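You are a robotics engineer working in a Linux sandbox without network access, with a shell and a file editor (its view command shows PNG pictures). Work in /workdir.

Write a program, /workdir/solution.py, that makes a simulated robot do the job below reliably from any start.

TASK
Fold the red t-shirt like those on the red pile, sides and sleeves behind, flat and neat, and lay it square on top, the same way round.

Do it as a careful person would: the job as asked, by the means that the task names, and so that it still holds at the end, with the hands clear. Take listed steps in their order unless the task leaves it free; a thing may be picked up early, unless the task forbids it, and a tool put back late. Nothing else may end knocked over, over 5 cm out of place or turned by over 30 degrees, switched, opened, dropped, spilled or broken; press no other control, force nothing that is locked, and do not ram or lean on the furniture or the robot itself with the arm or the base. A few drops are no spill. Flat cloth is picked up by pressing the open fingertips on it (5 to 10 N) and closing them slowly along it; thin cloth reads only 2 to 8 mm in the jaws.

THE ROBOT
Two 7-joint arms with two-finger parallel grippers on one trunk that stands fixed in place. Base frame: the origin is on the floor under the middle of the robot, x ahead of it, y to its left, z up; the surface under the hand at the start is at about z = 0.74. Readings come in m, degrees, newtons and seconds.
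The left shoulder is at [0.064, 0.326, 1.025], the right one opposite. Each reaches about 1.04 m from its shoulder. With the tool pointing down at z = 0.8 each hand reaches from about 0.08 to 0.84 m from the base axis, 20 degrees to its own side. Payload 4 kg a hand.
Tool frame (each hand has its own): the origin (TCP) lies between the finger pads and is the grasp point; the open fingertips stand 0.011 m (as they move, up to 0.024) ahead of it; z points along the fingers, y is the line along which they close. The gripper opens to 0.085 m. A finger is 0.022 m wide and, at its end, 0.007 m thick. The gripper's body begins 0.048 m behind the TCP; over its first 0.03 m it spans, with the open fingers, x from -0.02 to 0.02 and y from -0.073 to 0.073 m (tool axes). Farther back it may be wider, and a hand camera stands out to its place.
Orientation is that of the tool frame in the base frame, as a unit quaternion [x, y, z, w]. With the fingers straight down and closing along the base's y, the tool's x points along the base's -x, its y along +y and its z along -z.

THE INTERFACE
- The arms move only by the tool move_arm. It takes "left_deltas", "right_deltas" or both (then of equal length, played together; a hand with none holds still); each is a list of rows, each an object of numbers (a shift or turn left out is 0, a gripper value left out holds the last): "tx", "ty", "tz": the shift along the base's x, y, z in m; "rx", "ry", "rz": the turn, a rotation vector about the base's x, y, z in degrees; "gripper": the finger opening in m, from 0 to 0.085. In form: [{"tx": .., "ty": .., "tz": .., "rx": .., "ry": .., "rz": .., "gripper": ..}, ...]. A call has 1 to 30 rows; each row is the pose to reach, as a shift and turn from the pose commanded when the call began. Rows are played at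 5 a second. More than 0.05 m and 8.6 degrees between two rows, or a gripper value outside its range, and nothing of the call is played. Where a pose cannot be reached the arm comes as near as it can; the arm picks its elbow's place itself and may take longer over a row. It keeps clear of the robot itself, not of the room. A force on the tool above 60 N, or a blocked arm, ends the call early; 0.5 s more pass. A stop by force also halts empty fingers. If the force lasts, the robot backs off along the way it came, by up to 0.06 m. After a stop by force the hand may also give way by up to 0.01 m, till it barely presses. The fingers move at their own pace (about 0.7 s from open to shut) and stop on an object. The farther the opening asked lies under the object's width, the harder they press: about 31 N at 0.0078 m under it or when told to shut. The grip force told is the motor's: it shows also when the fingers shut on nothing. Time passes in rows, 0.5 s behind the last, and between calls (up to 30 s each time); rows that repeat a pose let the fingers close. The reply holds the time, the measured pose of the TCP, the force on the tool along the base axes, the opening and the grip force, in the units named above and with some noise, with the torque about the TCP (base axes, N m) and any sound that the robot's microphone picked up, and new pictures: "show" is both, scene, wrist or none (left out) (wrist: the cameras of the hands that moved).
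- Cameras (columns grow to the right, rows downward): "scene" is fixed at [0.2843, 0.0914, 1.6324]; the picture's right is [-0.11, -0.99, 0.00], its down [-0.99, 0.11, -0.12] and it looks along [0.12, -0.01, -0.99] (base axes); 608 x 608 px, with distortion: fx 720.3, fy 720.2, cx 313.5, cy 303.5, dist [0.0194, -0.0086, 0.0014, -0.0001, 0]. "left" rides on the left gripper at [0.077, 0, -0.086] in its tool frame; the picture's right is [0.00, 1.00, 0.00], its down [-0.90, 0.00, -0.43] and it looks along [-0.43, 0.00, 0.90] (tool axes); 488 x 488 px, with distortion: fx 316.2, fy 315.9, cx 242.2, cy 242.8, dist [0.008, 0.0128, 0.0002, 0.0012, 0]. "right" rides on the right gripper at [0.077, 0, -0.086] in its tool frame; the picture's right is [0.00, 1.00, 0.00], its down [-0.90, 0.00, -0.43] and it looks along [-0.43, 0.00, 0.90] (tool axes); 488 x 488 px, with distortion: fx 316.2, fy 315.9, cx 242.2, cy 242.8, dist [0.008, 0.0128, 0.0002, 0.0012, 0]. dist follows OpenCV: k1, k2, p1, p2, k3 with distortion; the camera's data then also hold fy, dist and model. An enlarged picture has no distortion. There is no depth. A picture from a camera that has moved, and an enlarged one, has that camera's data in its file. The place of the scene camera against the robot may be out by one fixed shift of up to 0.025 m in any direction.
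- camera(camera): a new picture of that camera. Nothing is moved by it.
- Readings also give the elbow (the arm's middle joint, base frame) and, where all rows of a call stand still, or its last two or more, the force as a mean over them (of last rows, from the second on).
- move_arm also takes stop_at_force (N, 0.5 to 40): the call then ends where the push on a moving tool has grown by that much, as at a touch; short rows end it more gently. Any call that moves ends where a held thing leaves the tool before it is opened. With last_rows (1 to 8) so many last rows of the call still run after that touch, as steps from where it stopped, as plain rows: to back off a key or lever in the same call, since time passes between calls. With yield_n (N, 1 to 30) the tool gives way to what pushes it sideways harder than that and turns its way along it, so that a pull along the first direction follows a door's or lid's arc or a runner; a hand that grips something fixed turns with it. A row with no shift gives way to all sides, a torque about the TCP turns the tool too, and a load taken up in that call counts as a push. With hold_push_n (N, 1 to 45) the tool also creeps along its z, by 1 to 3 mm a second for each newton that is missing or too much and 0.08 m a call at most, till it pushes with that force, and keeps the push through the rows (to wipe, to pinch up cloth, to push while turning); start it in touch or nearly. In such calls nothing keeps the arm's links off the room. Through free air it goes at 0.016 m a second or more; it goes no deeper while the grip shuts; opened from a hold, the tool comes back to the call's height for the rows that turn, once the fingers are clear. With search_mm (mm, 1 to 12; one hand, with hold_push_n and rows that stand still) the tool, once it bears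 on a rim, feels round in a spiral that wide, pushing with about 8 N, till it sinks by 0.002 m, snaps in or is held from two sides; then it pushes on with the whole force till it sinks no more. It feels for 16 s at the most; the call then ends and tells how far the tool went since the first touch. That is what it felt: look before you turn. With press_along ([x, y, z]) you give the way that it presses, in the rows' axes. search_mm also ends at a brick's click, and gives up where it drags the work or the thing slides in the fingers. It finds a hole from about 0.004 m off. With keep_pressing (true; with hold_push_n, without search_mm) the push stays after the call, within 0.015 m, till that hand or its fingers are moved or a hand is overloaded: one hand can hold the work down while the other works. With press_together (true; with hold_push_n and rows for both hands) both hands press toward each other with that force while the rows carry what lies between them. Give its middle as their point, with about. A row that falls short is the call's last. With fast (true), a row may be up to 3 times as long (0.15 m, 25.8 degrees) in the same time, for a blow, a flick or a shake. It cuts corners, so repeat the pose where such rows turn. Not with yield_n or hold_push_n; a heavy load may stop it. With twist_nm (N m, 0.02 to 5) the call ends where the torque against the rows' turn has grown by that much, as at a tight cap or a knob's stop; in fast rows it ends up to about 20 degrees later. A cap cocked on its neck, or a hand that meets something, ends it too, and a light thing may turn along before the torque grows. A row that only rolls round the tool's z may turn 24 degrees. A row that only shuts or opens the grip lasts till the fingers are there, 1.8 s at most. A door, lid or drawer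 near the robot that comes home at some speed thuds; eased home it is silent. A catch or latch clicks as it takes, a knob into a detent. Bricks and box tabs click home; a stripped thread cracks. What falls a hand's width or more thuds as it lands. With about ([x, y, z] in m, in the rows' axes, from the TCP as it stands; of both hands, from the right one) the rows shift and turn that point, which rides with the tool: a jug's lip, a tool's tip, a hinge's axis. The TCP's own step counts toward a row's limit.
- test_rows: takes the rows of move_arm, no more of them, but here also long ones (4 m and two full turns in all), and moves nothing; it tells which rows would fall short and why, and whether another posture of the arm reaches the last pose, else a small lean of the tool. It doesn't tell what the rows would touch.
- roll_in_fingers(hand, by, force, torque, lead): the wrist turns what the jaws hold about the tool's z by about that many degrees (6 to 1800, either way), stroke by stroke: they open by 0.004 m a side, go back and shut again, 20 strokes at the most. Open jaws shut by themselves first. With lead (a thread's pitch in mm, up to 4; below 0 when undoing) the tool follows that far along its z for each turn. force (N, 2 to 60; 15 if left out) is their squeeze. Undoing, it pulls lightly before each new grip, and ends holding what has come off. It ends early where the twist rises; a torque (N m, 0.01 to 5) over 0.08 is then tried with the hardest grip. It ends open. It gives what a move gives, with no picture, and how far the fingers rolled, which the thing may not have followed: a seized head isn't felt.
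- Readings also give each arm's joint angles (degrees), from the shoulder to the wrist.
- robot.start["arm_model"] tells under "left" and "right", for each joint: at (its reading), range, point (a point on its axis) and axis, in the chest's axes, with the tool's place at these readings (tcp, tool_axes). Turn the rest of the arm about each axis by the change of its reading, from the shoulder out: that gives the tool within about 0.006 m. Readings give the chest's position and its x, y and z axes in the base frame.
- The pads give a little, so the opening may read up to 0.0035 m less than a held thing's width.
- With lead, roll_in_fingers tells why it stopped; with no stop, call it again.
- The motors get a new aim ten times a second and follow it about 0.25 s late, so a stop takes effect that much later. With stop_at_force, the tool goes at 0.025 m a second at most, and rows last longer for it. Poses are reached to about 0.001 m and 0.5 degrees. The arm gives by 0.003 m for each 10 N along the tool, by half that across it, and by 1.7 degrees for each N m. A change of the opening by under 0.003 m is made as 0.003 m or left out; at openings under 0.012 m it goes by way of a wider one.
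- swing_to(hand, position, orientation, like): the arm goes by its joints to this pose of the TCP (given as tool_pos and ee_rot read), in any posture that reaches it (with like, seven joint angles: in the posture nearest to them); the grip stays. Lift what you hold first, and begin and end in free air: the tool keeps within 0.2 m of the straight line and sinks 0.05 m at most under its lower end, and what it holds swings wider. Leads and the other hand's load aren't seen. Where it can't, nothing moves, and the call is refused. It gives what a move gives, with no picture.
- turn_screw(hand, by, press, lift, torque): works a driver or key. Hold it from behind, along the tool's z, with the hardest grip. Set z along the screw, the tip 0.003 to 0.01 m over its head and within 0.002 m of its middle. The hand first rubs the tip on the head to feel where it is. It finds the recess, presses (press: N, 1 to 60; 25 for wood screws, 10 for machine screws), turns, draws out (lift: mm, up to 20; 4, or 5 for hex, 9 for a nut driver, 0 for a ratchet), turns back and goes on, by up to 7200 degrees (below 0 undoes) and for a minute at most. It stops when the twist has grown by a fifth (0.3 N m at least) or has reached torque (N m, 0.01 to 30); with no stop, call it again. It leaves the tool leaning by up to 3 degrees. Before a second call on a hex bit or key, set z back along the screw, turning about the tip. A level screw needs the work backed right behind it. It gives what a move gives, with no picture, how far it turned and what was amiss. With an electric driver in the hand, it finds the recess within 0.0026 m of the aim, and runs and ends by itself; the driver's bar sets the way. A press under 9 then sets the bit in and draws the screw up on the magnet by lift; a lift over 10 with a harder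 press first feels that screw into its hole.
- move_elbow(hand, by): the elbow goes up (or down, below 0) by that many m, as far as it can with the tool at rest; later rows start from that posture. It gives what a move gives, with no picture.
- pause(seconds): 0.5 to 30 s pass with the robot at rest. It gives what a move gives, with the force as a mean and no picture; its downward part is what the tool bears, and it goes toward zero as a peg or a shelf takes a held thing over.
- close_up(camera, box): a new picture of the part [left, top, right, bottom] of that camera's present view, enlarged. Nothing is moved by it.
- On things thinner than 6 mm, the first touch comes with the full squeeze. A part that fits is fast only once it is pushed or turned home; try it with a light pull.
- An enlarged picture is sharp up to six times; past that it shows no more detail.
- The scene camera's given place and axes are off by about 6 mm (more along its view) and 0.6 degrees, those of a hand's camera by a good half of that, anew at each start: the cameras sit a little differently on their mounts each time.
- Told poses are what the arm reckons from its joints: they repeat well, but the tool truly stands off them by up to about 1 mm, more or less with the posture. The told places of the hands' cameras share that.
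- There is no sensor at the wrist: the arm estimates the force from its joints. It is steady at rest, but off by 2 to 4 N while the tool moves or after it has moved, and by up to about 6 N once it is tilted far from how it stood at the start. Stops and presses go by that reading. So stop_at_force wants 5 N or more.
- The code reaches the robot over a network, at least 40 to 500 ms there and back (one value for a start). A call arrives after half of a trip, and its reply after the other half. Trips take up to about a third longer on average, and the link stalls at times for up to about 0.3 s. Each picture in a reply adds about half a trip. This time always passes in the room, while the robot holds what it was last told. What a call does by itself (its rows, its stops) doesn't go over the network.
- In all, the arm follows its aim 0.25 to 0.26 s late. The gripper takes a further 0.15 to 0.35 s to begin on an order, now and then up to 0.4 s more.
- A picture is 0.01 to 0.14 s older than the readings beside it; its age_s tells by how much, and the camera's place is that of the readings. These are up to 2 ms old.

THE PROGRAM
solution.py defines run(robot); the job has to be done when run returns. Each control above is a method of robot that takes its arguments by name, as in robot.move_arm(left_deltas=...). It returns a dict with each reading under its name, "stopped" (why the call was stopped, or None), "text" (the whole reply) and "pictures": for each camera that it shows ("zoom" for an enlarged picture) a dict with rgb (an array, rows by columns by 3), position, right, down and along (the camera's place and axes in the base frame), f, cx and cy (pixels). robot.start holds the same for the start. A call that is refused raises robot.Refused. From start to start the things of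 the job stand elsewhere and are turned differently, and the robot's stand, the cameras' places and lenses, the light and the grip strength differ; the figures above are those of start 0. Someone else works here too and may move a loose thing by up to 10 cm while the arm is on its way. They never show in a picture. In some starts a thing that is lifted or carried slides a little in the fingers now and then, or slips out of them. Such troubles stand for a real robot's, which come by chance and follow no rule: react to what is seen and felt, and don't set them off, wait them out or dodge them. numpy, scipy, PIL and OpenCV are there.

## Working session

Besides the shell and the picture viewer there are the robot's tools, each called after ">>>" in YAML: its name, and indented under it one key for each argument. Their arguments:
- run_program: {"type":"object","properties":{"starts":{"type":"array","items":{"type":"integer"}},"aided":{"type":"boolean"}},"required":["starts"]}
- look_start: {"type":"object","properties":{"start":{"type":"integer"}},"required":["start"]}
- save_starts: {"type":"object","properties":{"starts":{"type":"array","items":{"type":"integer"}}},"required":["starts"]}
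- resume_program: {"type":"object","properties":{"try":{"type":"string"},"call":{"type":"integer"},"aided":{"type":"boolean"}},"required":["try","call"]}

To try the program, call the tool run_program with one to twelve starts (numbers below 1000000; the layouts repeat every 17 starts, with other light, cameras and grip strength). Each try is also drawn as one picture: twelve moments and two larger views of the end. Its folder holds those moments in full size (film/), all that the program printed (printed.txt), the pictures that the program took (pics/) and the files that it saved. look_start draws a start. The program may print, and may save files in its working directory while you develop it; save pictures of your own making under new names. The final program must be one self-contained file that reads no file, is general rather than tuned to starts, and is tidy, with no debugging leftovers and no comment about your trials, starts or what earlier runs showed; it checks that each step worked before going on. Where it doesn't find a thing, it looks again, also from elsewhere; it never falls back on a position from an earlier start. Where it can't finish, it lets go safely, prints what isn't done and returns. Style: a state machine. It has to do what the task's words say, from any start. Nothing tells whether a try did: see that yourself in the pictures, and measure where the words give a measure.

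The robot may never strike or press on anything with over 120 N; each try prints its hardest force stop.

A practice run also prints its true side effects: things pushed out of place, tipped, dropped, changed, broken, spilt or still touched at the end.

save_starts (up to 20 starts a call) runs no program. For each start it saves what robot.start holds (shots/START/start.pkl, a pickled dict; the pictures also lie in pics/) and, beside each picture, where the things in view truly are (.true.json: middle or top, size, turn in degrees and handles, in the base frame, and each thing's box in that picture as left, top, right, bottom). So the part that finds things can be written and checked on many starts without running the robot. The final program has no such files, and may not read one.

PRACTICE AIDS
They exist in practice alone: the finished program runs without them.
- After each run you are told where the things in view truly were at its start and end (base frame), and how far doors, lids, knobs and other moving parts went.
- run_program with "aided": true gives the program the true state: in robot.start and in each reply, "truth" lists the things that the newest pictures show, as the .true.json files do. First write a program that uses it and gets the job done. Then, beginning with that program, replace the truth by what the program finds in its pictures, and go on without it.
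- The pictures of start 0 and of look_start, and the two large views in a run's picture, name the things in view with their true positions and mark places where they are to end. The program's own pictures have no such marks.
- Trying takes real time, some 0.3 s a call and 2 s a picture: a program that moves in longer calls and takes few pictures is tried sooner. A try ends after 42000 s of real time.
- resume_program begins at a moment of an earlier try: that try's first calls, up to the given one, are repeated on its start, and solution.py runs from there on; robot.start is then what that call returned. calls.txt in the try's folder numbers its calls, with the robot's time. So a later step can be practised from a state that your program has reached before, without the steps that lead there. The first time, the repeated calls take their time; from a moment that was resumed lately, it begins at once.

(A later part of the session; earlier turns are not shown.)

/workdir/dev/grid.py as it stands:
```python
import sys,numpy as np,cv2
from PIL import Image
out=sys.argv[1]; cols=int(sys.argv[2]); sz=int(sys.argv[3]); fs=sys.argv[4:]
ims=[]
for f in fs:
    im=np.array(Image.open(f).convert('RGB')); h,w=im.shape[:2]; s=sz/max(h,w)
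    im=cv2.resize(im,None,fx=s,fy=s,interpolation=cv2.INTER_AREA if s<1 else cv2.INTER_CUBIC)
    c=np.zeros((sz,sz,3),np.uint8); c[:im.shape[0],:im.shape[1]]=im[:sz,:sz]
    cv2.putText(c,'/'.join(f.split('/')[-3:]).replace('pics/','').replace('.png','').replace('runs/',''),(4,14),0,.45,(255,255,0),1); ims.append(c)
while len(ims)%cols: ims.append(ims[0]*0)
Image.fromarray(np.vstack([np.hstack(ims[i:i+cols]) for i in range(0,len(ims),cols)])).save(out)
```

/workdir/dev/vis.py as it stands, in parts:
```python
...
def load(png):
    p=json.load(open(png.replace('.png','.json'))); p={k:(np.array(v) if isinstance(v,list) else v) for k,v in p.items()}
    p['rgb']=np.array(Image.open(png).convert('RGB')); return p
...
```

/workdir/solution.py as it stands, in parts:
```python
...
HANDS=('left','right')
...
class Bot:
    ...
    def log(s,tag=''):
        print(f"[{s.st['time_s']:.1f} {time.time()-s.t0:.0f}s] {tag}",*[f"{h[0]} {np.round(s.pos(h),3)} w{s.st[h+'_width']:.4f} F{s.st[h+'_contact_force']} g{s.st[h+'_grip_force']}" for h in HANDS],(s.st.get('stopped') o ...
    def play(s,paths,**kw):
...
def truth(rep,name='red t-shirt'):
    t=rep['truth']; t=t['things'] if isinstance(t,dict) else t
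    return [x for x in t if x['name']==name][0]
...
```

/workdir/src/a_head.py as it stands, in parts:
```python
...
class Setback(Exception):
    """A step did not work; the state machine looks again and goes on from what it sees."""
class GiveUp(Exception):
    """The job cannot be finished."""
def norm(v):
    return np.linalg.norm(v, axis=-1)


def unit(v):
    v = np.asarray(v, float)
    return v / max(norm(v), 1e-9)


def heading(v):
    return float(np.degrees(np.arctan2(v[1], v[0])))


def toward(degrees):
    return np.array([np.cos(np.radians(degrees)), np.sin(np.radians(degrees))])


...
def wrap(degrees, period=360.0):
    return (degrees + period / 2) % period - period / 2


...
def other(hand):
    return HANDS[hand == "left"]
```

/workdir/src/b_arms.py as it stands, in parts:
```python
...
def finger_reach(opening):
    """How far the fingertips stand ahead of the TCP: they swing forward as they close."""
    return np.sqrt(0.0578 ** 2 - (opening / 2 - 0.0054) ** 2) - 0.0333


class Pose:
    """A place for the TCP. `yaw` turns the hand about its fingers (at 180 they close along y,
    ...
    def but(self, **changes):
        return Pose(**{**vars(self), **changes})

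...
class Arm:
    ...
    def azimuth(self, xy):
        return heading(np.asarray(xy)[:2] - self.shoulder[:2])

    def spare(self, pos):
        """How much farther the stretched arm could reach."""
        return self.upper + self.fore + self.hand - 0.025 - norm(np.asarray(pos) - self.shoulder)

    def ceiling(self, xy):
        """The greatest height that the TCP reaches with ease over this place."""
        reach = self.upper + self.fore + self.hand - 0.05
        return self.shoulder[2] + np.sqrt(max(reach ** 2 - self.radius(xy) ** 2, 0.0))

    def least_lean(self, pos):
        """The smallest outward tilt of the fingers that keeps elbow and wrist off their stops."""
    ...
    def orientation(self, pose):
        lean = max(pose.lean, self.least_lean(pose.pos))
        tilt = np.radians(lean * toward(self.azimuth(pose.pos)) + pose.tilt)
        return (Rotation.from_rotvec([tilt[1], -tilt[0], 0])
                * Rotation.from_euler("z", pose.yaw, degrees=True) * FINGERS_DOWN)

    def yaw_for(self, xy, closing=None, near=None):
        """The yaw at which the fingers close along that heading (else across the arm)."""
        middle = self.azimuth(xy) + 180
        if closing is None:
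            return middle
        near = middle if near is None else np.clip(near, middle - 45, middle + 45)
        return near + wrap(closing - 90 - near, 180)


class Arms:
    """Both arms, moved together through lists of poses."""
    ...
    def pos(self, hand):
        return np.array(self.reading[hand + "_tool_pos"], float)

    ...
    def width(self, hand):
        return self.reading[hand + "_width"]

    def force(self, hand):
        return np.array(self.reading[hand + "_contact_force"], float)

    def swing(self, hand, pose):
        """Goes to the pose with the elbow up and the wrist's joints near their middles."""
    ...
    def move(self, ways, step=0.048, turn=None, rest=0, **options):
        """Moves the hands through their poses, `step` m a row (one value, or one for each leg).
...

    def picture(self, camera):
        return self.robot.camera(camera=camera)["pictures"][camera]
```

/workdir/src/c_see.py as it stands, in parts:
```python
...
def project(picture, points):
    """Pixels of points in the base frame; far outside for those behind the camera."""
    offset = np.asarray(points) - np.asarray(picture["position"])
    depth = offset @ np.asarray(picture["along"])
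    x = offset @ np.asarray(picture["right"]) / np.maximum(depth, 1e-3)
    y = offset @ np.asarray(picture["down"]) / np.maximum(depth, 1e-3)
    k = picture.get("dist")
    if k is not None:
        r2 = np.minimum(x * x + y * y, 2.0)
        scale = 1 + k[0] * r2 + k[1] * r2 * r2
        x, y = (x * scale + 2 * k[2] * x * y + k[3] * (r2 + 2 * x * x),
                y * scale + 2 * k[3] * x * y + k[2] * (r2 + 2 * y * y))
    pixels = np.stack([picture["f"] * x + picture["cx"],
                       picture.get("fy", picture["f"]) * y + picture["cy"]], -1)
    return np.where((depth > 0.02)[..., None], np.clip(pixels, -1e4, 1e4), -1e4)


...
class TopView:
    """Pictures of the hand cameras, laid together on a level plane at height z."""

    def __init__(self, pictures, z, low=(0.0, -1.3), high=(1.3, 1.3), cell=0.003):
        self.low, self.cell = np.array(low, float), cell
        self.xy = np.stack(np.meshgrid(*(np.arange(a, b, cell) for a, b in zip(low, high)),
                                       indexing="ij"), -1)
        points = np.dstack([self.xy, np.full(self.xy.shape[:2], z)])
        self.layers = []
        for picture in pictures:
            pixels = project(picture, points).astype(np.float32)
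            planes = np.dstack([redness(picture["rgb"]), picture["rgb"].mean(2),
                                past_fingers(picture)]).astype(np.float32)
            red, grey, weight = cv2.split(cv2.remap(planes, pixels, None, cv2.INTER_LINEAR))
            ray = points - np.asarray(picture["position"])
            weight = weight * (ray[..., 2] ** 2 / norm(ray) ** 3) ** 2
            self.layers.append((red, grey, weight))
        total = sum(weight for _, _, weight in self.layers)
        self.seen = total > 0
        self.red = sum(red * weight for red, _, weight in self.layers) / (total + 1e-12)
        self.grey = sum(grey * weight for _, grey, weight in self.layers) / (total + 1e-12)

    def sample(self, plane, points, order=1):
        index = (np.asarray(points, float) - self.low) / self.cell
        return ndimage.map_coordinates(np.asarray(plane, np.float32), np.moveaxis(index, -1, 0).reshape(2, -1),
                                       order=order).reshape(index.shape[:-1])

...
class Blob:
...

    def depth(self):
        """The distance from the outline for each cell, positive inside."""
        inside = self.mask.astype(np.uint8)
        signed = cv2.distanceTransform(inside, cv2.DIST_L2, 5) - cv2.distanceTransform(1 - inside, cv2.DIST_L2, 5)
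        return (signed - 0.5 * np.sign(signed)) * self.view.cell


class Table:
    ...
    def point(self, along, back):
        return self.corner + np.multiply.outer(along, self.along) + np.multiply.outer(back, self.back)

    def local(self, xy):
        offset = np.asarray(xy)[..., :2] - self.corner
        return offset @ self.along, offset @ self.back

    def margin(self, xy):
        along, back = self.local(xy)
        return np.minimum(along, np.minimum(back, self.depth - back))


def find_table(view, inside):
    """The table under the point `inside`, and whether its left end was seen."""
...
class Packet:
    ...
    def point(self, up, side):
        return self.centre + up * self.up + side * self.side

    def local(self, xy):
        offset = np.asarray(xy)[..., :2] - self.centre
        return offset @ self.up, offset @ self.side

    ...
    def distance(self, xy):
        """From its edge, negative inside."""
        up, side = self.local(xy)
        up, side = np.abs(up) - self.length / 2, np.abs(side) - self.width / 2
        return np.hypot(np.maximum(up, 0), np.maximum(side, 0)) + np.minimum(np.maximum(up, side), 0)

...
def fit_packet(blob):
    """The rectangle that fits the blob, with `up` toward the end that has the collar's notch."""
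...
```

```bash
cd /workdir; python3 - <<'E'
s=open('src/b_arms.py').read()
s=s.replace('''    def picture(self, camera):
        return self.robot.camera(camera=camera)["pictures"][camera]
''','''    def pictures(self, hands):
        """The hand cameras' pictures of the last call, each with its gripper's opening."""
        shown = self.reading["pictures"]
        return [dict(shown[hand], opening=self.width(hand)) for hand in hands]

    def holds(self, hand):
        return 0.0008 < self.width(hand) < 0.03 and self.pose[hand].grip == 0
''')
s=s.replace('''    def yaw_for(self''','''    def overlook(self, xy, z, level):
        """A pose at height z from which the hand's camera sees this place past the fingers."""
        out = toward(self.azimuth(xy))
        for radius in np.arange(max(self.radius(xy), 0.27), 0.24, -0.02):
            pos = at(self.shoulder[:2] + radius * out, z)
            lean = self.least_lean(pos)
            slant = np.degrees(np.arctan2(self.radius(xy) - radius - 0.04, z + 0.1 - level))
            if self.spare(pos) > 0.03 and lean <= slant + 16:
                break
        return Pose(pos, self.yaw_for(xy), OPEN, lean=max(lean, slant + 14))

    def yaw_for(self''')
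open('src/b_arms.py','w').write(s)
E
cat > src/d_cell.py <<'E'


# ---------------------------------------------------------------- skills

class Bench:
    """The work place as far as it is known, and what the hands can do there."""

    def __init__(self, robot):
        self.arms = Arms(robot)
        self.level = 0.74
        self.table = None
        self.pile = None

    def above(self, xy, height):
        return at(xy, self.level + height)

    def room(self, xy):
        """The distance from the table's edges and from the pile."""
        return np.minimum(self.table.margin(xy), self.pile.distance(xy))

    def best_place(self, cost):
        """The place on the table for which `cost` is least."""
        along, back = np.meshgrid(np.arange(0.0, 1.4, 0.01), np.arange(0.0, self.table.depth, 0.01))
        places = self.table.point(along.ravel(), back.ravel())
        costs = cost(places)
        return places[np.argmin(costs)], costs.min()

    def beyond(self, hand, xy, radius):
        """How far the places lie outside the ring in which that hand works with ease."""
        r = self.arms[hand].radius(xy)
        return np.maximum(r - radius, 0) + np.maximum(0.3 - r, 0) + np.maximum(0.27 - xy[..., 0], 0)

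    def aside(self, hand):
        """A pose out of the other hand's way."""
        arm = self.arms[hand]
        pos = self.above(arm.shoulder[:2] + [0.33, 0.0], 0.45)
        return Pose(pos, arm.yaw_for(pos), OPEN, lean=10)

    def go(self, ways, step=0.09, **options):
        """A move that has to arrive, with everything still in the hands that were to keep it."""
        holding = [hand for hand in HANDS if self.arms.holds(hand)]
        stop = self.arms.move(ways, step, **options)
        for hand in holding:
            if self.arms.pose[hand].grip == 0 and not self.arms.holds(hand):
                raise Setback(f"the cloth slipped out of the {hand} hand")
        if stop:
            raise Setback(stop)

    def look(self, targets, height=0.52, **others):
        """Pictures of places on the table, one for each hand named."""
        poses = {hand: self.arms[hand].overlook(xy, self.level + height, self.level) for hand, xy in targets.items()}
        self.go({**poses, **others}, step=0.12, show="wrist")
        return self.arms.pictures(targets)

    def cloth(self, pictures, near, reach=0.5, height=0.003, cell=0.003):
        """The shirt, or its part around `near`, as these pictures show it."""
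        view = TopView(pictures, self.level + height, near - reach, near + reach, cell)
        blobs = view.blobs(self.table, self.pile.distance(view.xy) < 0.025, least=0.0006)
        if not blobs:
            raise Setback("no cloth in view")
        return min(blobs, key=lambda blob: norm(blob.points - near).min() - 2 * blob.area)

    def pinch_pose(self, hand, xy, closing, opening, height=0.0):
        """The pose at which the fingertips stand `height` over the table around xy. They close
        along the heading `closing` where the arm reaches straight down, else across the arm."""
        arm = self.arms[hand]
        pos = self.above(xy, height + finger_reach(opening))
        lean = arm.least_lean(pos)
        yaw = arm.yaw_for(xy, closing)
        if lean > 1:
            middle, slack = arm.yaw_for(xy), np.degrees(np.arcsin(min(3 / lean, 1)))
            yaw = np.clip(yaw, middle - slack, middle + slack)
        sine, cosine = np.sin(np.radians(lean)), np.cos(np.radians(lean))
        pos = self.above(xy - toward(arm.azimuth(xy)) * (finger_reach(opening) * sine - 0.008 * min(lean / 8, 1)),
                         height + finger_reach(opening) * cosine + 0.011 * sine)
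        return Pose(pos, yaw, opening, lean)

    def hover_pose(self, hand, xy, closing, distance=0.13):
        """Drawn back along the fingers from a pinch, so that the camera sees the place between them."""
        pose = self.pinch_pose(hand, xy, closing, OPEN)
        return pose.but(pos=pose.pos - distance * self.arms[hand].orientation(pose).apply([0, 0, 1]))

    def touch(self, hand, pose, clear):
        """Lowers the fingertips from `clear` over the pose until they bear; gives the height of that."""
        self.go({hand: [pose.but(pos=pose.pos + [0, 0, clear + 0.03]), pose.but(pos=pose.pos + [0, 0, clear])]},
                step=[0.07, 0.035])
        if not self.arms.move({hand: pose.but(pos=pose.pos - [0, 0, 0.012])}, 0.005, stop_at_force=6):
            raise Setback("the fingers did not meet the table")
        return self.arms.pos(hand)[2] - pose.pos[2]

    def pinch(self, hand, xy, closing=None, opening=0.045, clear=0.012, press=0.002, pace=0.009):
        """Presses the open fingertips on the cloth and shuts them slowly along it."""
        pose = self.pinch_pose(hand, xy, closing, opening)
        self.touch(hand, pose, clear)
        start = self.arms.pose[hand]
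        way = []
        for k, grip in enumerate(np.linspace(opening, 0, int(np.ceil(opening / pace)) + 1)[1:]):
            rise = finger_reach(grip) - finger_reach(opening) - press + 0.0003 * (k % 2)
            way.append(start.but(pos=start.pos + [0, 0, rise], grip=grip))
        self.go({hand: way}, step=0.04, rest=1)
        if not self.arms.holds(hand):
            raise Setback(f"the {hand} hand pinched nothing")

    def pinch_tip(self, hand, tip, way, **how):
        """Looks closely at a corner of the cloth that points along `way`, and pinches it."""
        inset = how.pop("inset", 0.025)
        for attempt in range(3):
            self.go({hand: self.hover_pose(hand, tip, heading(way) + 90)}, show="wrist")
            blob = self.cloth(self.arms.pictures([hand]), tip, reach=0.14, height=0.006, cell=0.0015)
            tip, inward, cut = blob.tip(way)
            if cut:
                continue
            try:
                self.pinch(hand, tip + inset * inward, heading(inward) + 90, **how)
                return
            except Setback:
                if attempt == 2 or self.arms.pose[hand].grip != 0:
                    raise
                inset += 0.01
        raise Setback("the corner is not where it was seen")

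    def release(self, hands, opening=0.045, rise=0.09):
        """Opens the fingers where they are and lifts them off the cloth."""
        ways = {}
        for hand in hands:
            pose = self.arms.pose[hand]
            ways[hand] = [pose.but(pos=pose.pos + [0, 0, up], grip=opening) for up in (0.001, 0.002, 0.004, 0.02, rise)]
        self.go(ways, step=0.045)
E
cat >> src/c_see.py <<'E'
E
python3 - <<'E'
s=open('/workdir/src/c_see.py').read()
s=s.replace('''    def depth(self):''','''    def tip(self, way):
        """The corner that reaches farthest along `way`, the way from it into the cloth, and
        whether the view ends there."""
        tip = self.outline[np.argmax(self.outline @ way)]
        inward = unit(self.points[norm(self.points - tip) < 0.04].mean(0) - tip)
        cut = self.view.sample(self.view.seen, tip + 0.008 * np.array([way, -inward])).min() < 0.5
        return tip, inward, bool(cut)

    def depth(self):''')
open('/workdir/src/c_see.py','w').write(s)
E
cat > src/e_job.py <<'E'


# ---------------------------------------------------------------- the job

class Job(Bench):
    """The states of the job; each one does its step and names the next."""

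    def survey(self):
        arms = self.arms
        sides = {"left": 0.36, "right": -0.36}
        for hand, y in sides.items():
            arms.swing(hand, Pose((0.4, y, 1.3), yaw=180, lean=20))
        pictures = []
        for x, lean in ((0.38, 12), (0.62, 35)):
            self.go({h: Pose((x, y, 1.3), 180, OPEN, lean) for h, y in sides.items()}, show="wrist")
            pictures += arms.pictures(HANDS)
        further = [("right", (0.4, -0.8)), ("right", (0.75, -0.7)), ("right", (0.2, -0.8)), ("left", (0.5, 0.0))]
        for _ in range(7):
            view = TopView(pictures, self.level, cell=0.004)
            blobs = view.blobs()
            cut = [blob.centre for blob in blobs[:2] if not blob.whole]
            if len(blobs) >= 2 and not cut:
                pile, shirt = sorted(blobs[:2], key=lambda blob: fit_packet(blob).misfit)
                self.table, left_seen = find_table(view, shirt.centre)
                if left_seen:
                    self.pile = fit_packet(pile)
                    self.measure_pile()
                    self.spot = shirt.centre
                    return self.draw_out
                if self.table:
                    cut = [self.table.point(-0.05, 0.3)]
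            if not cut and not further:
                break
            hand, place = ("left" if cut[0][1] > 0 else "right", cut[0]) if cut else further.pop(0)
            pictures += self.look({hand: np.array(place)})
        raise GiveUp("the table, the shirt and the pile were not all found")

    def measure_pile(self):
        pictures = self.look({"right": self.pile.centre}, height=0.45, left=self.aside("left"))
        view = TopView(pictures, self.level + 0.03, self.pile.centre - 0.36, self.pile.centre + 0.36, 0.002)
        blobs = view.blobs(self.table)
        if not blobs:
            raise Setback("the pile is not where it was")
        self.pile = fit_packet(min(blobs, key=lambda blob: norm(blob.centre - self.pile.centre)))

    def draw_out(self):
        """Hangs the heap from one point and lays it down, so that a corner trails."""
        arms, along = self.arms, self.table.along
        hand = "left" if arms["left"].radius(self.spot) < 0.72 else min(HANDS, key=lambda h: arms[h].radius(self.spot))
        idle = {other(hand): self.aside(other(hand))}
        heap = self.cloth(self.look({hand: self.spot}, height=0.4, **idle), self.spot, height=0.04, cell=0.002)
        if heap.print_area > 0.0002:
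            place = np.median(heap.print_points, 0)
            place = place + 0.025 * unit(place - heap.centre)
        else:
            tip, inward, _ = heap.tip(-toward(arms[hand].azimuth(heap.centre)))
            place = tip + 0.03 * inward
        closing = heading(place - heap.centre) + 90
        self.go({hand: self.pinch_pose(hand, place, closing, 0.06, height=0.17)})
        self.pinch(hand, place, closing, opening=0.06, clear=0.03, pace=0.015)

        def cost(tail):
            head = tail + 0.55 * way
            return (3 * self.beyond("left", tail + 0.2 * way, 0.62) + 3 * self.beyond(hand, head, 0.8)
                    + 3 * self.beyond(hand, tail, 0.8) + 4 * np.maximum(0.14 - self.room(head), 0)
                    + 4 * np.maximum(0.08 - self.room(tail), 0) + 0.1 * norm(tail - place))
        plans = []
        for turn in (0, 25, -25, 180, 155, 205):
            way = toward(heading(along) + turn)
            plans.append((*self.best_place(cost), way))
        tail, _, way = min(plans, key=lambda plan: plan[1])

        def pose(run, height):
            xy = tail + run * way
            return Pose(self.above(xy, height), arms[hand].yaw_for(xy))
        self.go({hand: [Pose(self.above(place, 0.25)), pose(0, 0.76)]}, step=[0.06, 0.08], rest=1)
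        self.go({hand: [pose(0.47, 0.29), pose(0.55, 0.06)]}, step=0.065)
        self.release([hand], opening=0.06, rise=0.15)
        self.spot, self.head = tail + 0.2 * way, tail + 0.55 * way
        return self.take_corner

    def take_corner(self):
        """The left hand takes the trailing corner."""
        strip = self.cloth(self.look({"left": self.spot}, height=0.42, right=self.aside("right")), self.spot)
        tip = strip.outline[np.argmax(norm(strip.outline - self.head))]
        self.pinch_tip("left", tip, unit(tip - self.head), **self.how)
        return self.take_opposite

    def take_opposite(self):
        """Hangs the shirt from that corner; the right hand takes the one that trails then."""
        arms, way = self.arms, -self.table.along

        def cost(tail):
            return (3 * self.beyond("left", tail, 0.62) + 3 * self.beyond("right", tail + 0.08 * way, 0.62)
                    + 3 * self.beyond("left", tail + 0.46 * way, 0.8) + 4 * np.maximum(0.12 - self.room(tail), 0)
                    + 4 * np.maximum(0.05 - self.room(tail + 0.46 * way), 0) + 0.1 * norm(tail - [0.45, -0.05]))
        tail, _ = self.best_place(cost)

        def pose(run, height):
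            xy = tail + run * way
            return Pose(self.above(xy, height), arms["left"].yaw_for(xy))
        top = min(0.95, arms["left"].ceiling(tail) - self.level)
        self.go({"left": [Pose(arms.pose["left"].pos + [0, 0, 0.1]), pose(0, top)]}, step=[0.04, 0.08], rest=2)
        self.go({"left": pose(0.46, 0.5)}, step=0.06)
        strip = self.cloth(self.look({"right": tail}, height=0.3), tail + 0.08 * way, reach=0.25)
        self.pinch_tip("right", strip.tip(-way)[0], -way, **self.how)
        return self.take_sleeve

    def pair(self, middle, span, height, rise=0.0):
        """Poses of both hands, side by side along the table."""
        poses = {}
        for hand, sign in (("left", -1), ("right", 1)):
            xy = middle + sign * span / 2 * self.table.along
            poses[hand] = Pose(self.above(xy, height + (rise if hand == "right" else 0)), self.arms[hand].yaw_for(xy))
        return poses

    def lane(self, back, span):
        """The middle for two hands that far apart, that far from the table's near edge."""
        along = self.table.along

        def cost(middle):
            left, right = middle - span / 2 * along, middle + span / 2 * along
            return (np.maximum(self.arms["left"].radius(left), self.arms["right"].radius(right))
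                    + 5 * np.maximum(0.03 - self.table.local(left)[0], 0)
                    + 5 * np.maximum(0.04 - self.pile.distance(right), 0)
                    + 50 * np.abs(self.table.local(middle)[1] - 0.35))
        return self.table.point(self.table.local(self.best_place(cost)[0])[0], back)

    @staticmethod
    def through(*pairs):
        return {hand: [pair[hand] for pair in pairs] for hand in HANDS}

    def take_sleeve(self):
        """Held by a diagonal, the shirt hangs with its other sleeve lowest: that is laid out and taken."""
        back, along = self.table.back, self.table.along
        start = self.lane(0.1, 0.74)
        start = start + max(0.0, 0.33 - start[0]) * back
        self.go({"right": Pose(self.arms.pose["right"].pos + [0, 0, 0.08])}, step=0.04)
        self.go(self.pair(start, 0.76, 0.64), step=0.07, rest=2)
        low = self.pair(start + 0.42 * back, 0.7, 0.25)
        low["right"].pos[2] = self.level + 0.08
        self.go(self.through(self.pair(start + 0.37 * back, 0.76, 0.27), low), step=0.055)
        self.release(["right"], rise=0.15)
        guess = start + 0.1 * back - 0.07 * along
        flap = self.cloth(self.look({"right": guess}, height=0.35), guess, reach=0.3)
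        self.pinch_tip("right", flap.tip(-back)[0], -back, **self.how)
        return self.lay_flat

    def lay_flat(self):
        back = self.table.back
        span = 0.58
        start = self.lane(0.0, 0.66)
        start = start + max(0.0, 0.27 - start[0]) * back
        self.go({"right": Pose(self.arms.pose["right"].pos + [0, 0, 0.08])}, step=0.04)
        self.go(self.pair(start, span, 0.68, 0.11), step=0.07, rest=2)
        if self.tension:
            self.arms.move({"right": self.pair(start, span + 0.26, 0.68, 0.11)["right"]}, 0.005, stop_at_force=6)
            span = norm((self.arms.pos("left") - self.arms.pos("right"))[:2]) - 0.01
        else:
            span = 0.62
        self.go(self.pair(start, span, 0.68, 0.11))
        run = min(0.58, 0.84 - start[0])
        end = self.pair(start + run * back, span, 0.035)
        end["right"].pos[:2] += 0.09 * back
        self.go(self.through(self.pair(start + (run - 0.03) * back, span, 0.07, 0.11), end), step=0.045)
        self.release(HANDS)
        self.spot = start + 0.3 * back
        return self.inspect

    def inspect(self):
        pictures = []
        for back in (0.2, -0.15):
            centre = self.spot + back * self.table.back
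            pictures += self.look({"left": centre - 0.22 * self.table.along, "right": centre + 0.22 * self.table.along})
        self.cloth(pictures, self.spot, reach=0.6)
        return None
E
cat > dev/wrap.py <<'E'


# ================= development wrapper
import pickle, time, traceback, os
class Tap:
    def __init__(s,robot,n=0):
        s.r=robot; s.start=robot.start; s.Refused=robot.Refused; s.n=n; s.t0=time.time(); s.f=open('log.txt','a'); s.truth=[]; s.last=robot.start; s.job=None
    def log(s,*a): print(*a,file=s.f,flush=True)
    def __getattr__(s,name):
        f=getattr(s.r,name)
        def call(**kw):
            extra=False
            if name=='move_arm' and kw.get('show','none')=='none' and min(s.last['left_width'],s.last['right_width'])<0.02 and FILM: kw['show']='scene'
            try: rep=f(**kw)
            except s.Refused as e: s.log('REFUSED',name,e); raise
            s.n+=1
            if 'left_width' in rep: s.last=rep
            r=s.last; rows=len(kw.get('left_deltas') or kw.get('right_deltas') or [])
            hs=[h for h in HANDS if h+'_deltas' in kw or kw.get('hand')==h]
            s.log(f"{s.n} {rep.get('time_s',0):.1f}s/{time.time()-s.t0:.0f} {name[:4]}{rows}{'F' if 'stop_at_force' in kw else ''}",*[f"{h[0]}{np.round(r[h+'_tool_pos'],4).tolist()} w{r[h+'_width']*1000:.1f} F{r[h+'_contact_force']} g{r[h+'_grip_force']:.0f} J{np.round(r[h+'_joint angles']).astype(int).tolist()}".replace(', ',',') for h in hs],(rep.get('stopped') or '')[:70],*[l[:150] for l in rep.get('text','').split('\n') if 'reach' in l or 'short' in l or 'sound' in l])
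            if 'truth' in rep and rep.get('pictures'):
                t=rep['truth']; t=t['things'] if isinstance(t,dict) else t
                s.truth.append((s.n,t))
                for x in t:
                    if x['name']=='red t-shirt': s.log('      T',f"neck{x['neck']} own{x['own_corners']} top{x['top_z']} open{x['lies_open']}".replace(', ',','))
            return rep
        return call
def snapshot(job,state,n):
    d={k:v for k,v in vars(job).items() if k!='arms'}
    a={k:v for k,v in vars(job.arms).items() if k!='robot'}
    def enc(v):
        if isinstance(v,(Pose,Arm,Table,Packet)) or type(v).__name__ in ('Shirt','Lying'): return ('@',type(v).__name__,{k:enc(x) for k,x in vars(v).items()})
        if isinstance(v,dict): return {k:enc(x) for k,x in v.items() if k not in('pictures','truth')}
        if isinstance(v,(Blob,TopView)) or callable(v): return None
        return v
    pickle.dump((enc(d),enc(a),state,n),open(f'state_{n:03d}_{state}.pkl','wb'))
def restore(job,path,tap):
    def dec(v):
        if isinstance(v,tuple) and len(v)==3 and isinstance(v[0],str) and v[0]=='@':
            o=object.__new__(globals()[v[1]]); vars(o).update({k:dec(x) for k,x in v[2].items()}); return o
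        if isinstance(v,dict): return {k:dec(x) for k,x in v.items()}
        return v
    d,a,state,n=pickle.load(open(path,'rb'))
    vars(job).update(dec(d)); vars(job.arms).update(dec(a)); tap.n=n
    return state
def dump_view(view,name,marks=(),blob=None):
    im=np.clip(np.dstack([view.grey*(1-view.red*.9),view.grey*(1-view.red*.9),view.grey*(1+2.2*view.red)])*1.15,0,255).astype(np.uint8)
    if blob is not None:
        ij=np.round((blob.outline-view.low)/view.cell).astype(int); im[ij[::3,0],ij[::3,1]]=(255,255,0)
    for m in marks:
        i,j=np.round((np.asarray(m)-view.low)/view.cell).astype(int); cv2.circle(im,(int(j),int(i)),2,(0,255,0),-1)
    cv2.imwrite(name,im[::-1,::-1])
def run(robot):
    tap=Tap(robot)
    if RESUME:
        tap.start=pickle.load(open('/workdir/shots/0/start.pkl','rb'))
    job=Job(tap); state='survey'
    if RESUME: state=restore(job,RESUME,tap); state=RESUME_STATE or state
    k=int(os.getcwd().split('start')[-1].split('_')[0]) if 'start' in os.getcwd() else 0
    configure(job,k)
    cloth=job.cloth
    def cloth2(pictures,near,*a,**kw):
        pickle.dump((pictures,near,a,kw),open(f'look_{tap.n:03d}.pkl','wb'))
        b=cloth(pictures,near,*a,**kw); dump_view(b.view,f'view_{tap.n:03d}.png',[near],b); return b
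    job.cloth=cloth2
    pinch=job.pinch
    def pinch2(hand,xy,*a,**kw):
        tap.log('   pinch',hand,np.round(xy,3),np.round(a,1) if a and a[0] is not None else '',kw); return pinch(hand,xy,*a,**kw)
    job.pinch=pinch2
    try:
        while state and state!=STOP_AT:
            tap.log('==',state); snapshot(job,state,tap.n)
            try: nxt=getattr(job,state)()
            except Setback as e:
                tap.log('SETBACK',e); print('setback in',state,e)
                if not RECOVER: break
                nxt=job.after_setback(e)
            if state=='survey': tap.log('table',job.table.corner.round(3),round(heading(job.table.back),1),round(job.table.depth,3),'pile',job.pile.centre.round(3),round(heading(job.pile.up)-90,1),round(job.pile.width,3),round(job.pile.length,3))
            state=nxt and nxt.__name__
        if state: snapshot(job,state,tap.n)
    except Exception as e:
        tap.log(traceback.format_exc()); print('error in',state,repr(e)[:100])
    pickle.dump(tap.truth,open('truth.pkl','wb'))
E
cat > dev/cfg.py <<'E'
RESUME=None; RESUME_STATE=None; STOP_AT=None; RECOVER=False; FILM=True
def configure(job,k):
    job.how=[dict(opening=0.045,press=0.002,pace=0.009),dict(opening=0.035,press=0.002,pace=0.012,inset=0.02),dict(opening=0.055,press=0.003,pace=0.011,inset=0.03)][k%3]
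    job.tension=k%2==0
E
cat > dev/build.sh <<'E'
#!/bin/sh
cd /workdir; cat src/[a-e]*.py dev/wrap.py dev/cfg.py > solution.py; python3 -m py_compile solution.py; rm -rf __pycache__
E
chmod +x dev/build.sh; dev/build.sh
cat > dev/fake.py <<'E'
"""crude stand-in robot: PBD sheet without self-collision, painter's renderer"""
import numpy as np, cv2, pickle, sys, os
from scipy.spatial.transform import Rotation as R
from scipy import sparse
from matplotlib_free import inside
class Refused(Exception): pass
LAY={0:((0.206,0.695),0,(0.555,-0.39,-90),(0.426,0.16)),1:((0.36,0.748),0,(0.704,-0.206,-108),(0.609,0.198)),2:((0.258,0.25),0,(0.589,-0.77,-73),(0.509,-0.376)),4:((0.207,0.30),0,(0.491,-0.733,-97),(0.413,-0.352)),5:((0.212,0.70),0,(0.488,-0.279,-97),(0.486,0.143)),7:((0.255,1.05),0,(0.525,-0.012,-68),(0.56,0.465)),9:((0.254,0.555),0,(0.52,-0.54,-96),(0.499,-0.104)),10:((0.358,0.448),0,(0.685,-0.65,-70),(0.592,-0.201)),11:((0.21,0.697),0,(0.488,-0.253,-106),(0.451,0.17)),13:((0.21,0.41),0,(0.497,-0.558,-96),(0.424,-0.223)),14:((0.306,0.495),0,(0.575,-0.49,-68),(0.59,-0.126)),15:((0.784,0.141),-45,(0.26,-0.743,-122),(0.516,-0.534))}
HALF=np.array([(0,0),(0.25,0),(0.25,0.47),(0.32,0.42),(0.40,0.58),(0.23,0.68),(0.09,0.72),(0,0.68)])
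if os.path.exists('/workdir/dev/half.npy'): HALF=np.load('/workdir/dev/half.npy')
class Fake:
    Refused=Refused
    def __init__(s,k):
        st=pickle.load(open('/workdir/shots/0/start.pkl','rb')); s.start=st; s.t=0
        c,a,s.pile,heap=LAY[k]; s.c=np.array(c); a=np.radians(a); s.b=np.array([np.cos(a),np.sin(a)]); s.a=np.array([s.b[1],-s.b[0]])
        s.P={h:np.array(st[h+'_tool_pos']) for h in('left','right')}; s.R={h:R.from_quat(st[h+'_ee_rot']) for h in s.P}; s.G={h:0.085 for h in s.P}; s.held={h:None for h in s.P}
        from scipy.spatial import Delaunay
        poly=np.vstack([HALF,(HALF*[-1,1])[-2:0:-1]]); pts=[]
        for p,q in zip(poly,np.roll(poly,-1,0)):
            n=max(1,int(round(np.linalg.norm(q-p)/0.035))); pts+=[p+(q-p)*i/n for i in range(n)]
        g=np.array([(x+0.0175*(j%2),y) for j,y in enumerate(np.arange(0.03,0.8,0.03)) for x in np.arange(-0.525,0.5,0.035)])
        U=np.vstack([pts,g[inside(poly,g)>0.018]]); T=Delaunay(U).simplices; s.T=T[inside(poly,U[T].mean(1))>0.002]; s.U=U
        E=np.unique(np.sort(np.vstack([s.T[:,[0,1]],s.T[:,[1,2]],s.T[:,[0,2]]]),1),axis=0); s.L=np.linalg.norm(U[E[:,0]]-U[E[:,1]],axis=1)
        n=len(U); s.A=sparse.csr_matrix((np.r_[np.ones(len(E)),-np.ones(len(E))],(np.r_[np.arange(len(E)),np.arange(len(E))],np.r_[E[:,0],E[:,1]])),(len(E),n)); s.K=(s.A.T@s.A).toarray(); s.inv={}
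        r=U-[0,0.5]; d=np.linalg.norm(r,axis=1); th=np.arctan2(r[:,1],r[:,0])
        s.X=np.c_[heap[0]+0.1-d*0.35+0.02*np.sin(d*30),heap[1]+0.2*d*np.sin(3*th),0.745+0.12*d*(1+np.cos(3*th))*.5]; s.V=s.X*0; s.layer=np.zeros(n); s.awake=0; s.clock=0
    def floor(s,X):
        o=X[:,:2]-s.c; on=(o@s.b>0)&(o@s.a>0)&(X[:,2]>0.70); p=s.pilelocal(X[:,:2]); onp=(np.abs(p[:,0])<0.186)&(np.abs(p[:,1])<0.143)
        return np.where(onp,0.781,np.where(on,0.742,0.0))
    def pilelocal(s,xy):
        a=np.radians(s.pile[2]+90); u=np.array([np.cos(a),np.sin(a)]); o=xy-s.pile[:2]; return np.stack([o@u,o@[-u[1],u[0]]],-1)
    def step(s,dt):
        pins={}
        for h,v in s.held.items():
            if v is not None:
                for i,o in zip(*v): pins[i]=s.P[h]+s.R[h].apply([0,0,0.02])+o
        s.awake=1.0 if pins else s.awake-dt
        if s.awake<=0: return
        key=tuple(sorted(pins)); m=0.004; w=np.zeros(len(s.X)); w[list(key)]=50
        if key not in s.inv: s.inv={key:np.linalg.inv(s.K+np.diag(m+w))}
        tgt=s.X*0
        for i,p in pins.items(): tgt[i]=p
        s.V*=0.9; s.V[:,2]-=9.8*dt; Y=s.X+s.V*dt; X=Y.copy(); fl=s.floor(s.X); lam=X*0
        for it in range(14):
            D=s.A@X; D*=(s.L/np.maximum(np.linalg.norm(D,axis=1),1e-9))[:,None]
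            X=s.inv[key]@(s.A.T@D+m*(Y+lam)+w[:,None]*tgt)
            n=np.maximum(lam[:,2]+(fl-X[:,2]),0); t=lam[:,:2]-(X-s.X)[:,:2]; tn=np.linalg.norm(t,axis=1); lam=np.c_[t*np.minimum(1,0.6*n/np.maximum(tn,1e-9))[:,None],n]
        X[:,2]=np.maximum(X[:,2],fl); s.V=(X-s.X)/dt; s.X=X; s.clock+=dt; s.layer[X[:,2]>fl+0.015]=s.clock
    def reply(s,show=(),stopped=None):
        r={'time_s':s.t,'stopped':stopped,'text':'','pictures':{h:s.render(h) for h in show}}
        for h in s.P: r.update({h+'_tool_pos':s.P[h].tolist(),h+'_ee_rot':s.R[h].as_quat().tolist(),h+'_width':max(s.G[h],0.004 if s.held[h] else 0),h+'_contact_force':[0,0,0],h+'_grip_force':0,h+'_joint angles':[0]})
        return r
    def render(s,h):
        p=dict(position=s.P[h]+s.R[h].apply([0.077,0,-0.086]),right=s.R[h].apply([0,1,0]),down=s.R[h].apply([-0.903,0,-0.43]),along=s.R[h].apply([-0.43,0,0.903]),f=316.,cx=243.,cy=243.)
        u,v=np.meshgrid((np.arange(488)-243)/316,(np.arange(488)-243)/316); d=p['along']+u[...,None]*p['right']+v[...,None]*p['down']
        def hit(z): return (p['position']+d*((z-p['position'][2])/np.minimum(d[...,2:],-1e-3)))[...,:2]
        im=np.zeros((488,488,3),np.uint8)+np.uint8([90,62,55]); o=hit(0.74)-s.c; im[(o@s.b>0)&(o@s.a>0)&(o@s.a<1.5)]=(170,165,150); im[(o@s.b>0.78)]=(215,215,215)
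        for z in(0.75,0.765,0.779):
            q=s.pilelocal(hit(z)); im[(np.abs(q[...,0])<0.172)&(np.abs(q[...,1])<0.136)&(np.hypot(q[...,0]-0.22,q[...,1])>0.07)]=(140,58,50)
        im[(np.abs(q[...,0]+0.02)<0.03)&(np.abs(q[...,1])<0.06)]=(200,190,170)
        o=s.X-p['position']; z=o@p['along']; uv=np.c_[o@p['right'],o@p['down']]/np.maximum(z,1e-3)[:,None]*316+243
        N=np.cross(s.X[s.T[:,1]]-s.X[s.T[:,0]],s.X[s.T[:,2]]-s.X[s.T[:,0]]); C=s.U[s.T].mean(1)
        for i in np.argsort(s.layer[s.T].mean(1)+s.X[s.T,2].mean(1)):
            t=s.T[i]
            if z[t].min()<0.03: continue
            front=N[i]@o[t[0]]<0; pr=front and abs(C[i,0])<0.06 and abs(C[i,1]-0.52)<0.03
            cv2.fillConvexPoly(im,np.round(uv[t]*8).astype(np.int32),(200,190,170) if pr else (140,58,50),shift=3)
        p['rgb']=im; return p
    def swing_to(s,hand,position,orientation,like=None):
        s.P[hand]=np.array(position); s.R[hand]=R.from_quat(orientation); s.t+=7; return s.reply()
    def camera(s,camera): return s.reply([camera])
    def pause(s,seconds):
        for i in range(int(seconds*50)): s.step(0.02)
        s.t+=seconds; return s.reply()
    def move_arm(s,left_deltas=None,right_deltas=None,show='none',fast=False,stop_at_force=None,**kw):
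        D={h:d for h,d in(('left',left_deltas),('right',right_deltas)) if d}; assert len({len(d) for d in D.values()})==1; n=len(next(iter(D.values()))); assert n<=30
        W={h:[(s.P[h],s.R[h],s.G[h])]+[(s.P[h]+[r['tx'],r['ty'],r['tz']],R.from_rotvec([r['rx'],r['ry'],r['rz']],degrees=True)*s.R[h],r['gripper']) for r in d] for h,d in D.items()}
        for h,w in W.items():
            for a,b in zip(w,w[1:]):
                if np.linalg.norm(a[0]-b[0])>(0.15 if fast else 0.05) or np.degrees((a[1]*b[1].inv()).magnitude())>(25.8 if fast else 8.6): raise Refused('row too long')
                sh=np.array([0.06,0.33 if h=='left' else -0.33,1.025])
                if np.linalg.norm(b[0]-b[1].apply([0,0,0.31])-sh)>0.733: print('   OUT OF REACH',h,b[0].round(2))
        stop=None
        for k in range(n):
            for i in range(1,11):
                for h,w in W.items(): s.P[h]=w[k][0]+(w[k+1][0]-w[k][0])*i/10; s.R[h]=w[k+1][1]
                s.step(0.02)
                if stop_at_force:
                    for h in W:
                        z=s.R[h].apply([0,0,1]); tip=s.P[h]+z*(np.sqrt(0.0578**2-(s.G[h]/2-0.0054)**2)-0.0333)
                        if tip[2]-0.011*np.hypot(*z[:2])<s.floor(tip[None])[0]: stop='push'
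                    if all(s.held.values()) and np.linalg.norm(s.P['left']-s.P['right'])>np.linalg.norm(s.U[s.held['left'][0][0]]-s.U[s.held['right'][0][0]]): stop='push'
                if stop: break
            s.t+=0.2
            if stop: break
            if np.linalg.norm(s.P['left']-s.P['right'])<0.16: print('   HANDS CLOSE',s.P['left'].round(2),s.P['right'].round(2))
            for h,w in W.items():
                g=w[k+1][2]
                if g==0 and s.G[h]>0:
                    tip=s.P[h]+s.R[h].apply([0,0,0.02]); d=np.linalg.norm((s.X-tip)[:,:2],axis=1)+(np.abs(s.X[:,2]-tip[2])>0.08); i=np.argsort(d)[:1]; i=i[d[i]<0.03]
                    if len(i): s.held[h]=(list(i),[np.zeros(3)])
                if g>0.01: s.held[h]=None
                s.G[h]=g
        for i in range(30): s.step(0.02)
        s.t+=0.7
        return s.reply(list(D) if show in('wrist','both') else (),stop)
if __name__=='__main__':
    src=open('/workdir/solution.py').read()
    for k in map(int,sys.argv[1:]):
        d=f'/tmp/fake_start{k}'; os.system(f'rm -rf {d}; mkdir {d}'); os.chdir(d); g={}; exec(compile(src,'/workdir/solution.py','exec'),g); f=Fake(k); g['run'](f); print(k,'done',round(f.t))
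E
cat > dev/matplotlib_free.py <<'E'
import cv2,numpy as np
def inside(poly,pts):
    c=(poly*1000).astype(np.float32); return np.array([cv2.pointPolygonTest(c,(float(x*1000),float(y*1000)),True)/1000 for x,y in pts])
E
export OMP_NUM_THREADS=1; time python3 dev/fake.py 0; cut -c1-170 /tmp/fake_start0/log.txt | tail -70
```

```text
0 done 91
== survey
1 7.0s/0 swin0 l[0.4,0.36,1.3] w85.0 F[0,0,0] g0 J[0] 
2 14.0s/0 swin0 r[0.4,-0.36,1.3] w85.0 F[0,0,0] g0 J[0] 
3 14.9s/0 move1 l[0.38,0.36,1.3] w85.0 F[0,0,0] g0 J[0] r[0.38,-0.36,1.3] w85.0 F[0,0,0] g0 J[0] 
4 16.2s/0 move3 l[0.62,0.36,1.3] w85.0 F[0,0,0] g0 J[0] r[0.62,-0.36,1.3] w85.0 F[0,0,0] g0 J[0] 
5 17.5s/1 move3 l[0.39,0.33,1.19] w85.0 F[0,0,0] g0 J[0] r[0.5553,-0.3919,1.19] w85.0 F[0,0,0] g0 J[0] 
table [0.206 0.692] 0.0 0.776 pile [ 0.553 -0.39 ] -90.0 0.275 0.345
== draw_out
6 18.6s/1 move2 l[0.4069,0.1644,1.14] w85.0 F[0,0,0] g0 J[0] r[0.39,-0.33,1.19] w85.0 F[0,0,0] g0 J[0] 
7 19.9s/1 move3 l[0.3319,0.192,0.929] w60.0 F[0,0,0] g0 J[0] 
   pinch left [0.332 0.192] [256.7] {'opening': 0.06, 'clear': 0.03, 'pace': 0.015}
8 21.2s/1 move3 l[0.3319,0.192,0.789] w60.0 F[0,0,0] g0 J[0] 
9 23.3s/1 move9F l[0.3319,0.192,0.7605] w60.0 F[0,0,0] g0 J[0] push
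10 25.0s/1 move5 l[0.3319,0.192,0.7641] w4.0 F[0,0,0] g0 J[0] 
11 28.1s/2 move12 l[0.336,0.0524,1.5] w4.0 F[0,0,0] g0 J[0] 
12 31.8s/2 move15 l[0.5684,0.5509,0.8] w4.0 F[0,0,0] g0 J[0] 
13 33.9s/2 move7 l[0.5684,0.5509,0.95] w60.0 F[0,0,0] g0 J[0] 
== take_corner
14 35.4s/2 move4 l[0.4205,0.2337,1.16] w85.0 F[0,0,0] g0 J[0] r[0.39,-0.33,1.19] w85.0 F[0,0,0] g0 J[0] 
15 37.5s/2 move7 l[0.3465,0.0007,0.881] w85.0 F[0,0,0] g0 J[0] 
   pinch left [0.321 0.052] [157.1] {'opening': 0.045, 'press': 0.002, 'pace': 0.009}
16 38.8s/2 move3 l[0.3213,0.0517,0.7739] w45.0 F[0,0,0] g0 J[0] 
17 40.1s/2 move5F l[0.3213,0.0517,0.7638] w45.0 F[0,0,0] g0 J[0] push
18 42.0s/2 move6 l[0.3213,0.0517,0.7642] w4.0 F[0,0,0] g0 J[0] 
== take_opposite
19 46.1s/3 move17 l[0.446,-0.0476,1.69] w4.0 F[0,0,0] g0 J[0] 
20 49.0s/3 move11 l[0.446,0.4124,1.24] w4.0 F[0,0,0] g0 J[0] 
21 50.3s/3 move3 r[0.446,-0.0476,1.04] w85.0 F[0,0,0] g0 J[0] 
22 51.8s/4 move4 r[0.391,0.1454,0.881] w85.0 F[0,0,0] g0 J[0] 
   pinch right [0.401 0.183] [152.] {'opening': 0.045, 'press': 0.002, 'pace': 0.009}
23 53.3s/4 move4 r[0.4008,0.1835,0.7739] w45.0 F[0,0,0] g0 J[0] 
24 54.6s/4 move5F r[0.4008,0.1835,0.7638] w45.0 F[0,0,0] g0 J[0] push
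25 56.5s/4 move6 r[0.4008,0.1835,0.7642] w4.0 F[0,0,0] g0 J[0] 
== take_sleeve
26 57.6s/4 move2 r[0.4008,0.1835,0.8442] w4.0 F[0,0,0] g0 J[0] 
27 60.7s/5 move12 l[0.33,0.5424,1.38] w4.0 F[0,0,0] g0 J[0] r[0.33,-0.2176,1.38] w4.0 F[0,0,0] g0 J[0] 
28 64.2s/5 move14 l[0.75,0.5124,0.99] w4.0 F[0,0,0] g0 J[0] r[0.75,-0.1876,0.82] w4.0 F[0,0,0] g0 J[0] 
29 66.3s/5 move7 r[0.75,-0.1876,0.97] w45.0 F[0,0,0] g0 J[0] 
30 68.0s/6 move5 r[0.419,0.2157,1.09] w85.0 F[0,0,0] g0 J[0] 
31 69.7s/6 move5 r[0.4815,0.259,0.8813] w85.0 F[0,0,0] g0 J[0] 
   pinch right [0.505 0.258] [85.3] {'opening': 0.045, 'press': 0.002, 'pace': 0.009}
32 71.0s/6 move3 r[0.507,0.2604,0.7747] w45.0 F[0,0,0] g0 J[0] 
33 72.3s/6 move5F r[0.507,0.2604,0.7646] w45.0 F[0,0,0] g0 J[0] push
34 74.2s/7 move6 r[0.507,0.2604,0.7649] w4.0 F[0,0,0] g0 J[0] 
== lay_flat
35 75.3s/7 move2 r[0.507,0.2604,0.8449] w4.0 F[0,0,0] g0 J[0] 
36 79.0s/7 move15 l[0.27,0.4124,1.42] w4.0 F[0,0,0] g0 J[0] r[0.27,-0.1676,1.53] w4.0 F[0,0,0] g0 J[0] 
37 79.9s/7 move26F r[0.27,-0.1681,1.53] w4.0 F[0,0,0] g0 J[0] push
38 80.8s/7 move1 l[0.27,0.4076,1.42] w4.0 F[0,0,0] g0 J[0] r[0.27,-0.1629,1.53] w4.0 F[0,0,0] g0 J[0] 
39 86.3s/8 move24 l[0.84,0.4076,0.775] w4.0 F[0,0,0] g0 J[0] r[0.93,-0.1629,0.775] w4.0 F[0,0,0] g0 J[0] 
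40 88.2s/8 move6 l[0.84,0.4076,0.865] w45.0 F[0,0,0] g0 J[0] r[0.93,-0.1629,0.865] w45.0 F[0,0,0] g0 J[0] 
== inspect
41 89.9s/8 move5 l[0.65,0.3403,1.26] w85.0 F[0,0,0] g0 J[0] r[0.6369,-0.1412,1.26] w85.0 F[0,0,0] g0 J[0] 
42 91.0s/8 move2 l[0.42,0.3424,1.26] w85.0 F[0,0,0] g0 J[0] r[0.42,-0.0976,1.26] w85.0 F[0,0,0] g0 J[0] 
real	0m9.707s
user	0m8.995s
sys	0m0.364s
```

```bash
cd /workdir; export OMP_NUM_THREADS=1; python3 dev/fake.py 1 2 4 5 7 9 | cut -c1-150 | uniq | head -30 & python3 dev/fake.py 10 11 13 14 15 | cut -c1-150 | uniq | head -30; wait; python3 dev/grid.py dev/g.png 6 220 /tmp/fake_start0/view_*.png /tmp/fake_start2/view_*.png
```

```text
10 done 89
11 done 91
   HANDS CLOSE [ 0.4  -0.2   1.14] [ 0.39 -0.33  1.19]
   HANDS CLOSE [ 0.36 -0.19  1.21] [ 0.39 -0.33  1.19]
13 done 89
14 done 91
   HANDS CLOSE [ 0.47 -0.23  1.16] [ 0.39 -0.33  1.19]
   HANDS CLOSE [ 0.44 -0.26  1.1 ] [ 0.39 -0.33  1.19]
   HANDS CLOSE [ 0.41 -0.29  1.05] [ 0.39 -0.33  1.19]
   HANDS CLOSE [ 0.37 -0.37  1.09] [ 0.39 -0.33  1.19]
   HANDS CLOSE [ 0.38 -0.36  1.17] [ 0.39 -0.33  1.19]
   HANDS CLOSE [ 0.4  -0.35  1.24] [ 0.39 -0.33  1.19]
   HANDS CLOSE [ 0.41 -0.34  1.32] [ 0.39 -0.33  1.19]
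   OUT OF REACH left [ 0.8  -0.45  1.09]
   OUT OF REACH left [ 0.82 -0.48  1.05]
   OUT OF REACH left [ 0.85 -0.51  1.01]
   OUT OF REACH left [ 0.85 -0.52  1.01]
   OUT OF REACH left [ 0.86 -0.54  1.  ]
   OUT OF REACH left [ 0.86 -0.55  1.  ]
   OUT OF REACH left [ 0.86 -0.56  0.99]
   OUT OF REACH left [ 0.83 -0.54  1.03]
   OUT OF REACH left [ 0.79 -0.52  1.06]
   OUT OF REACH left [ 0.76 -0.5   1.1 ]
   OUT OF REACH left [ 0.72 -0.47  1.14]
   OUT OF REACH left [ 0.69 -0.5   1.07]
   OUT OF REACH left [ 0.71 -0.52  1.04]
   OUT OF REACH left [ 0.73 -0.55  1.01]
   OUT OF REACH left [ 0.75 -0.57  0.97]
   OUT OF REACH left [ 0.77 -0.59  0.94]
   OUT OF REACH left [ 0.79 -0.61  0.91]
1 done 89
   HANDS CLOSE [ 0.41 -0.18  1.16] [ 0.39 -0.33  1.19]
2 done 93
   HANDS CLOSE [ 0.36 -0.09  1.17] [ 0.38 -0.23  1.14]
   HANDS CLOSE [ 0.36 -0.19  1.16] [ 0.39 -0.33  1.19]
   HANDS CLOSE [ 0.34 -0.24  1.09] [ 0.39 -0.33  1.19]
   HANDS CLOSE [ 0.32 -0.35  1.09] [ 0.39 -0.33  1.19]
   HANDS CLOSE [ 0.33 -0.33  1.17] [ 0.39 -0.33  1.19]
   HANDS CLOSE [ 0.33 -0.31  1.24] [ 0.39 -0.33  1.19]
   HANDS CLOSE [ 0.34 -0.3   1.32] [ 0.39 -0.33  1.19]
4 done 91
5 done 90
7 done 92
9 done 90
```

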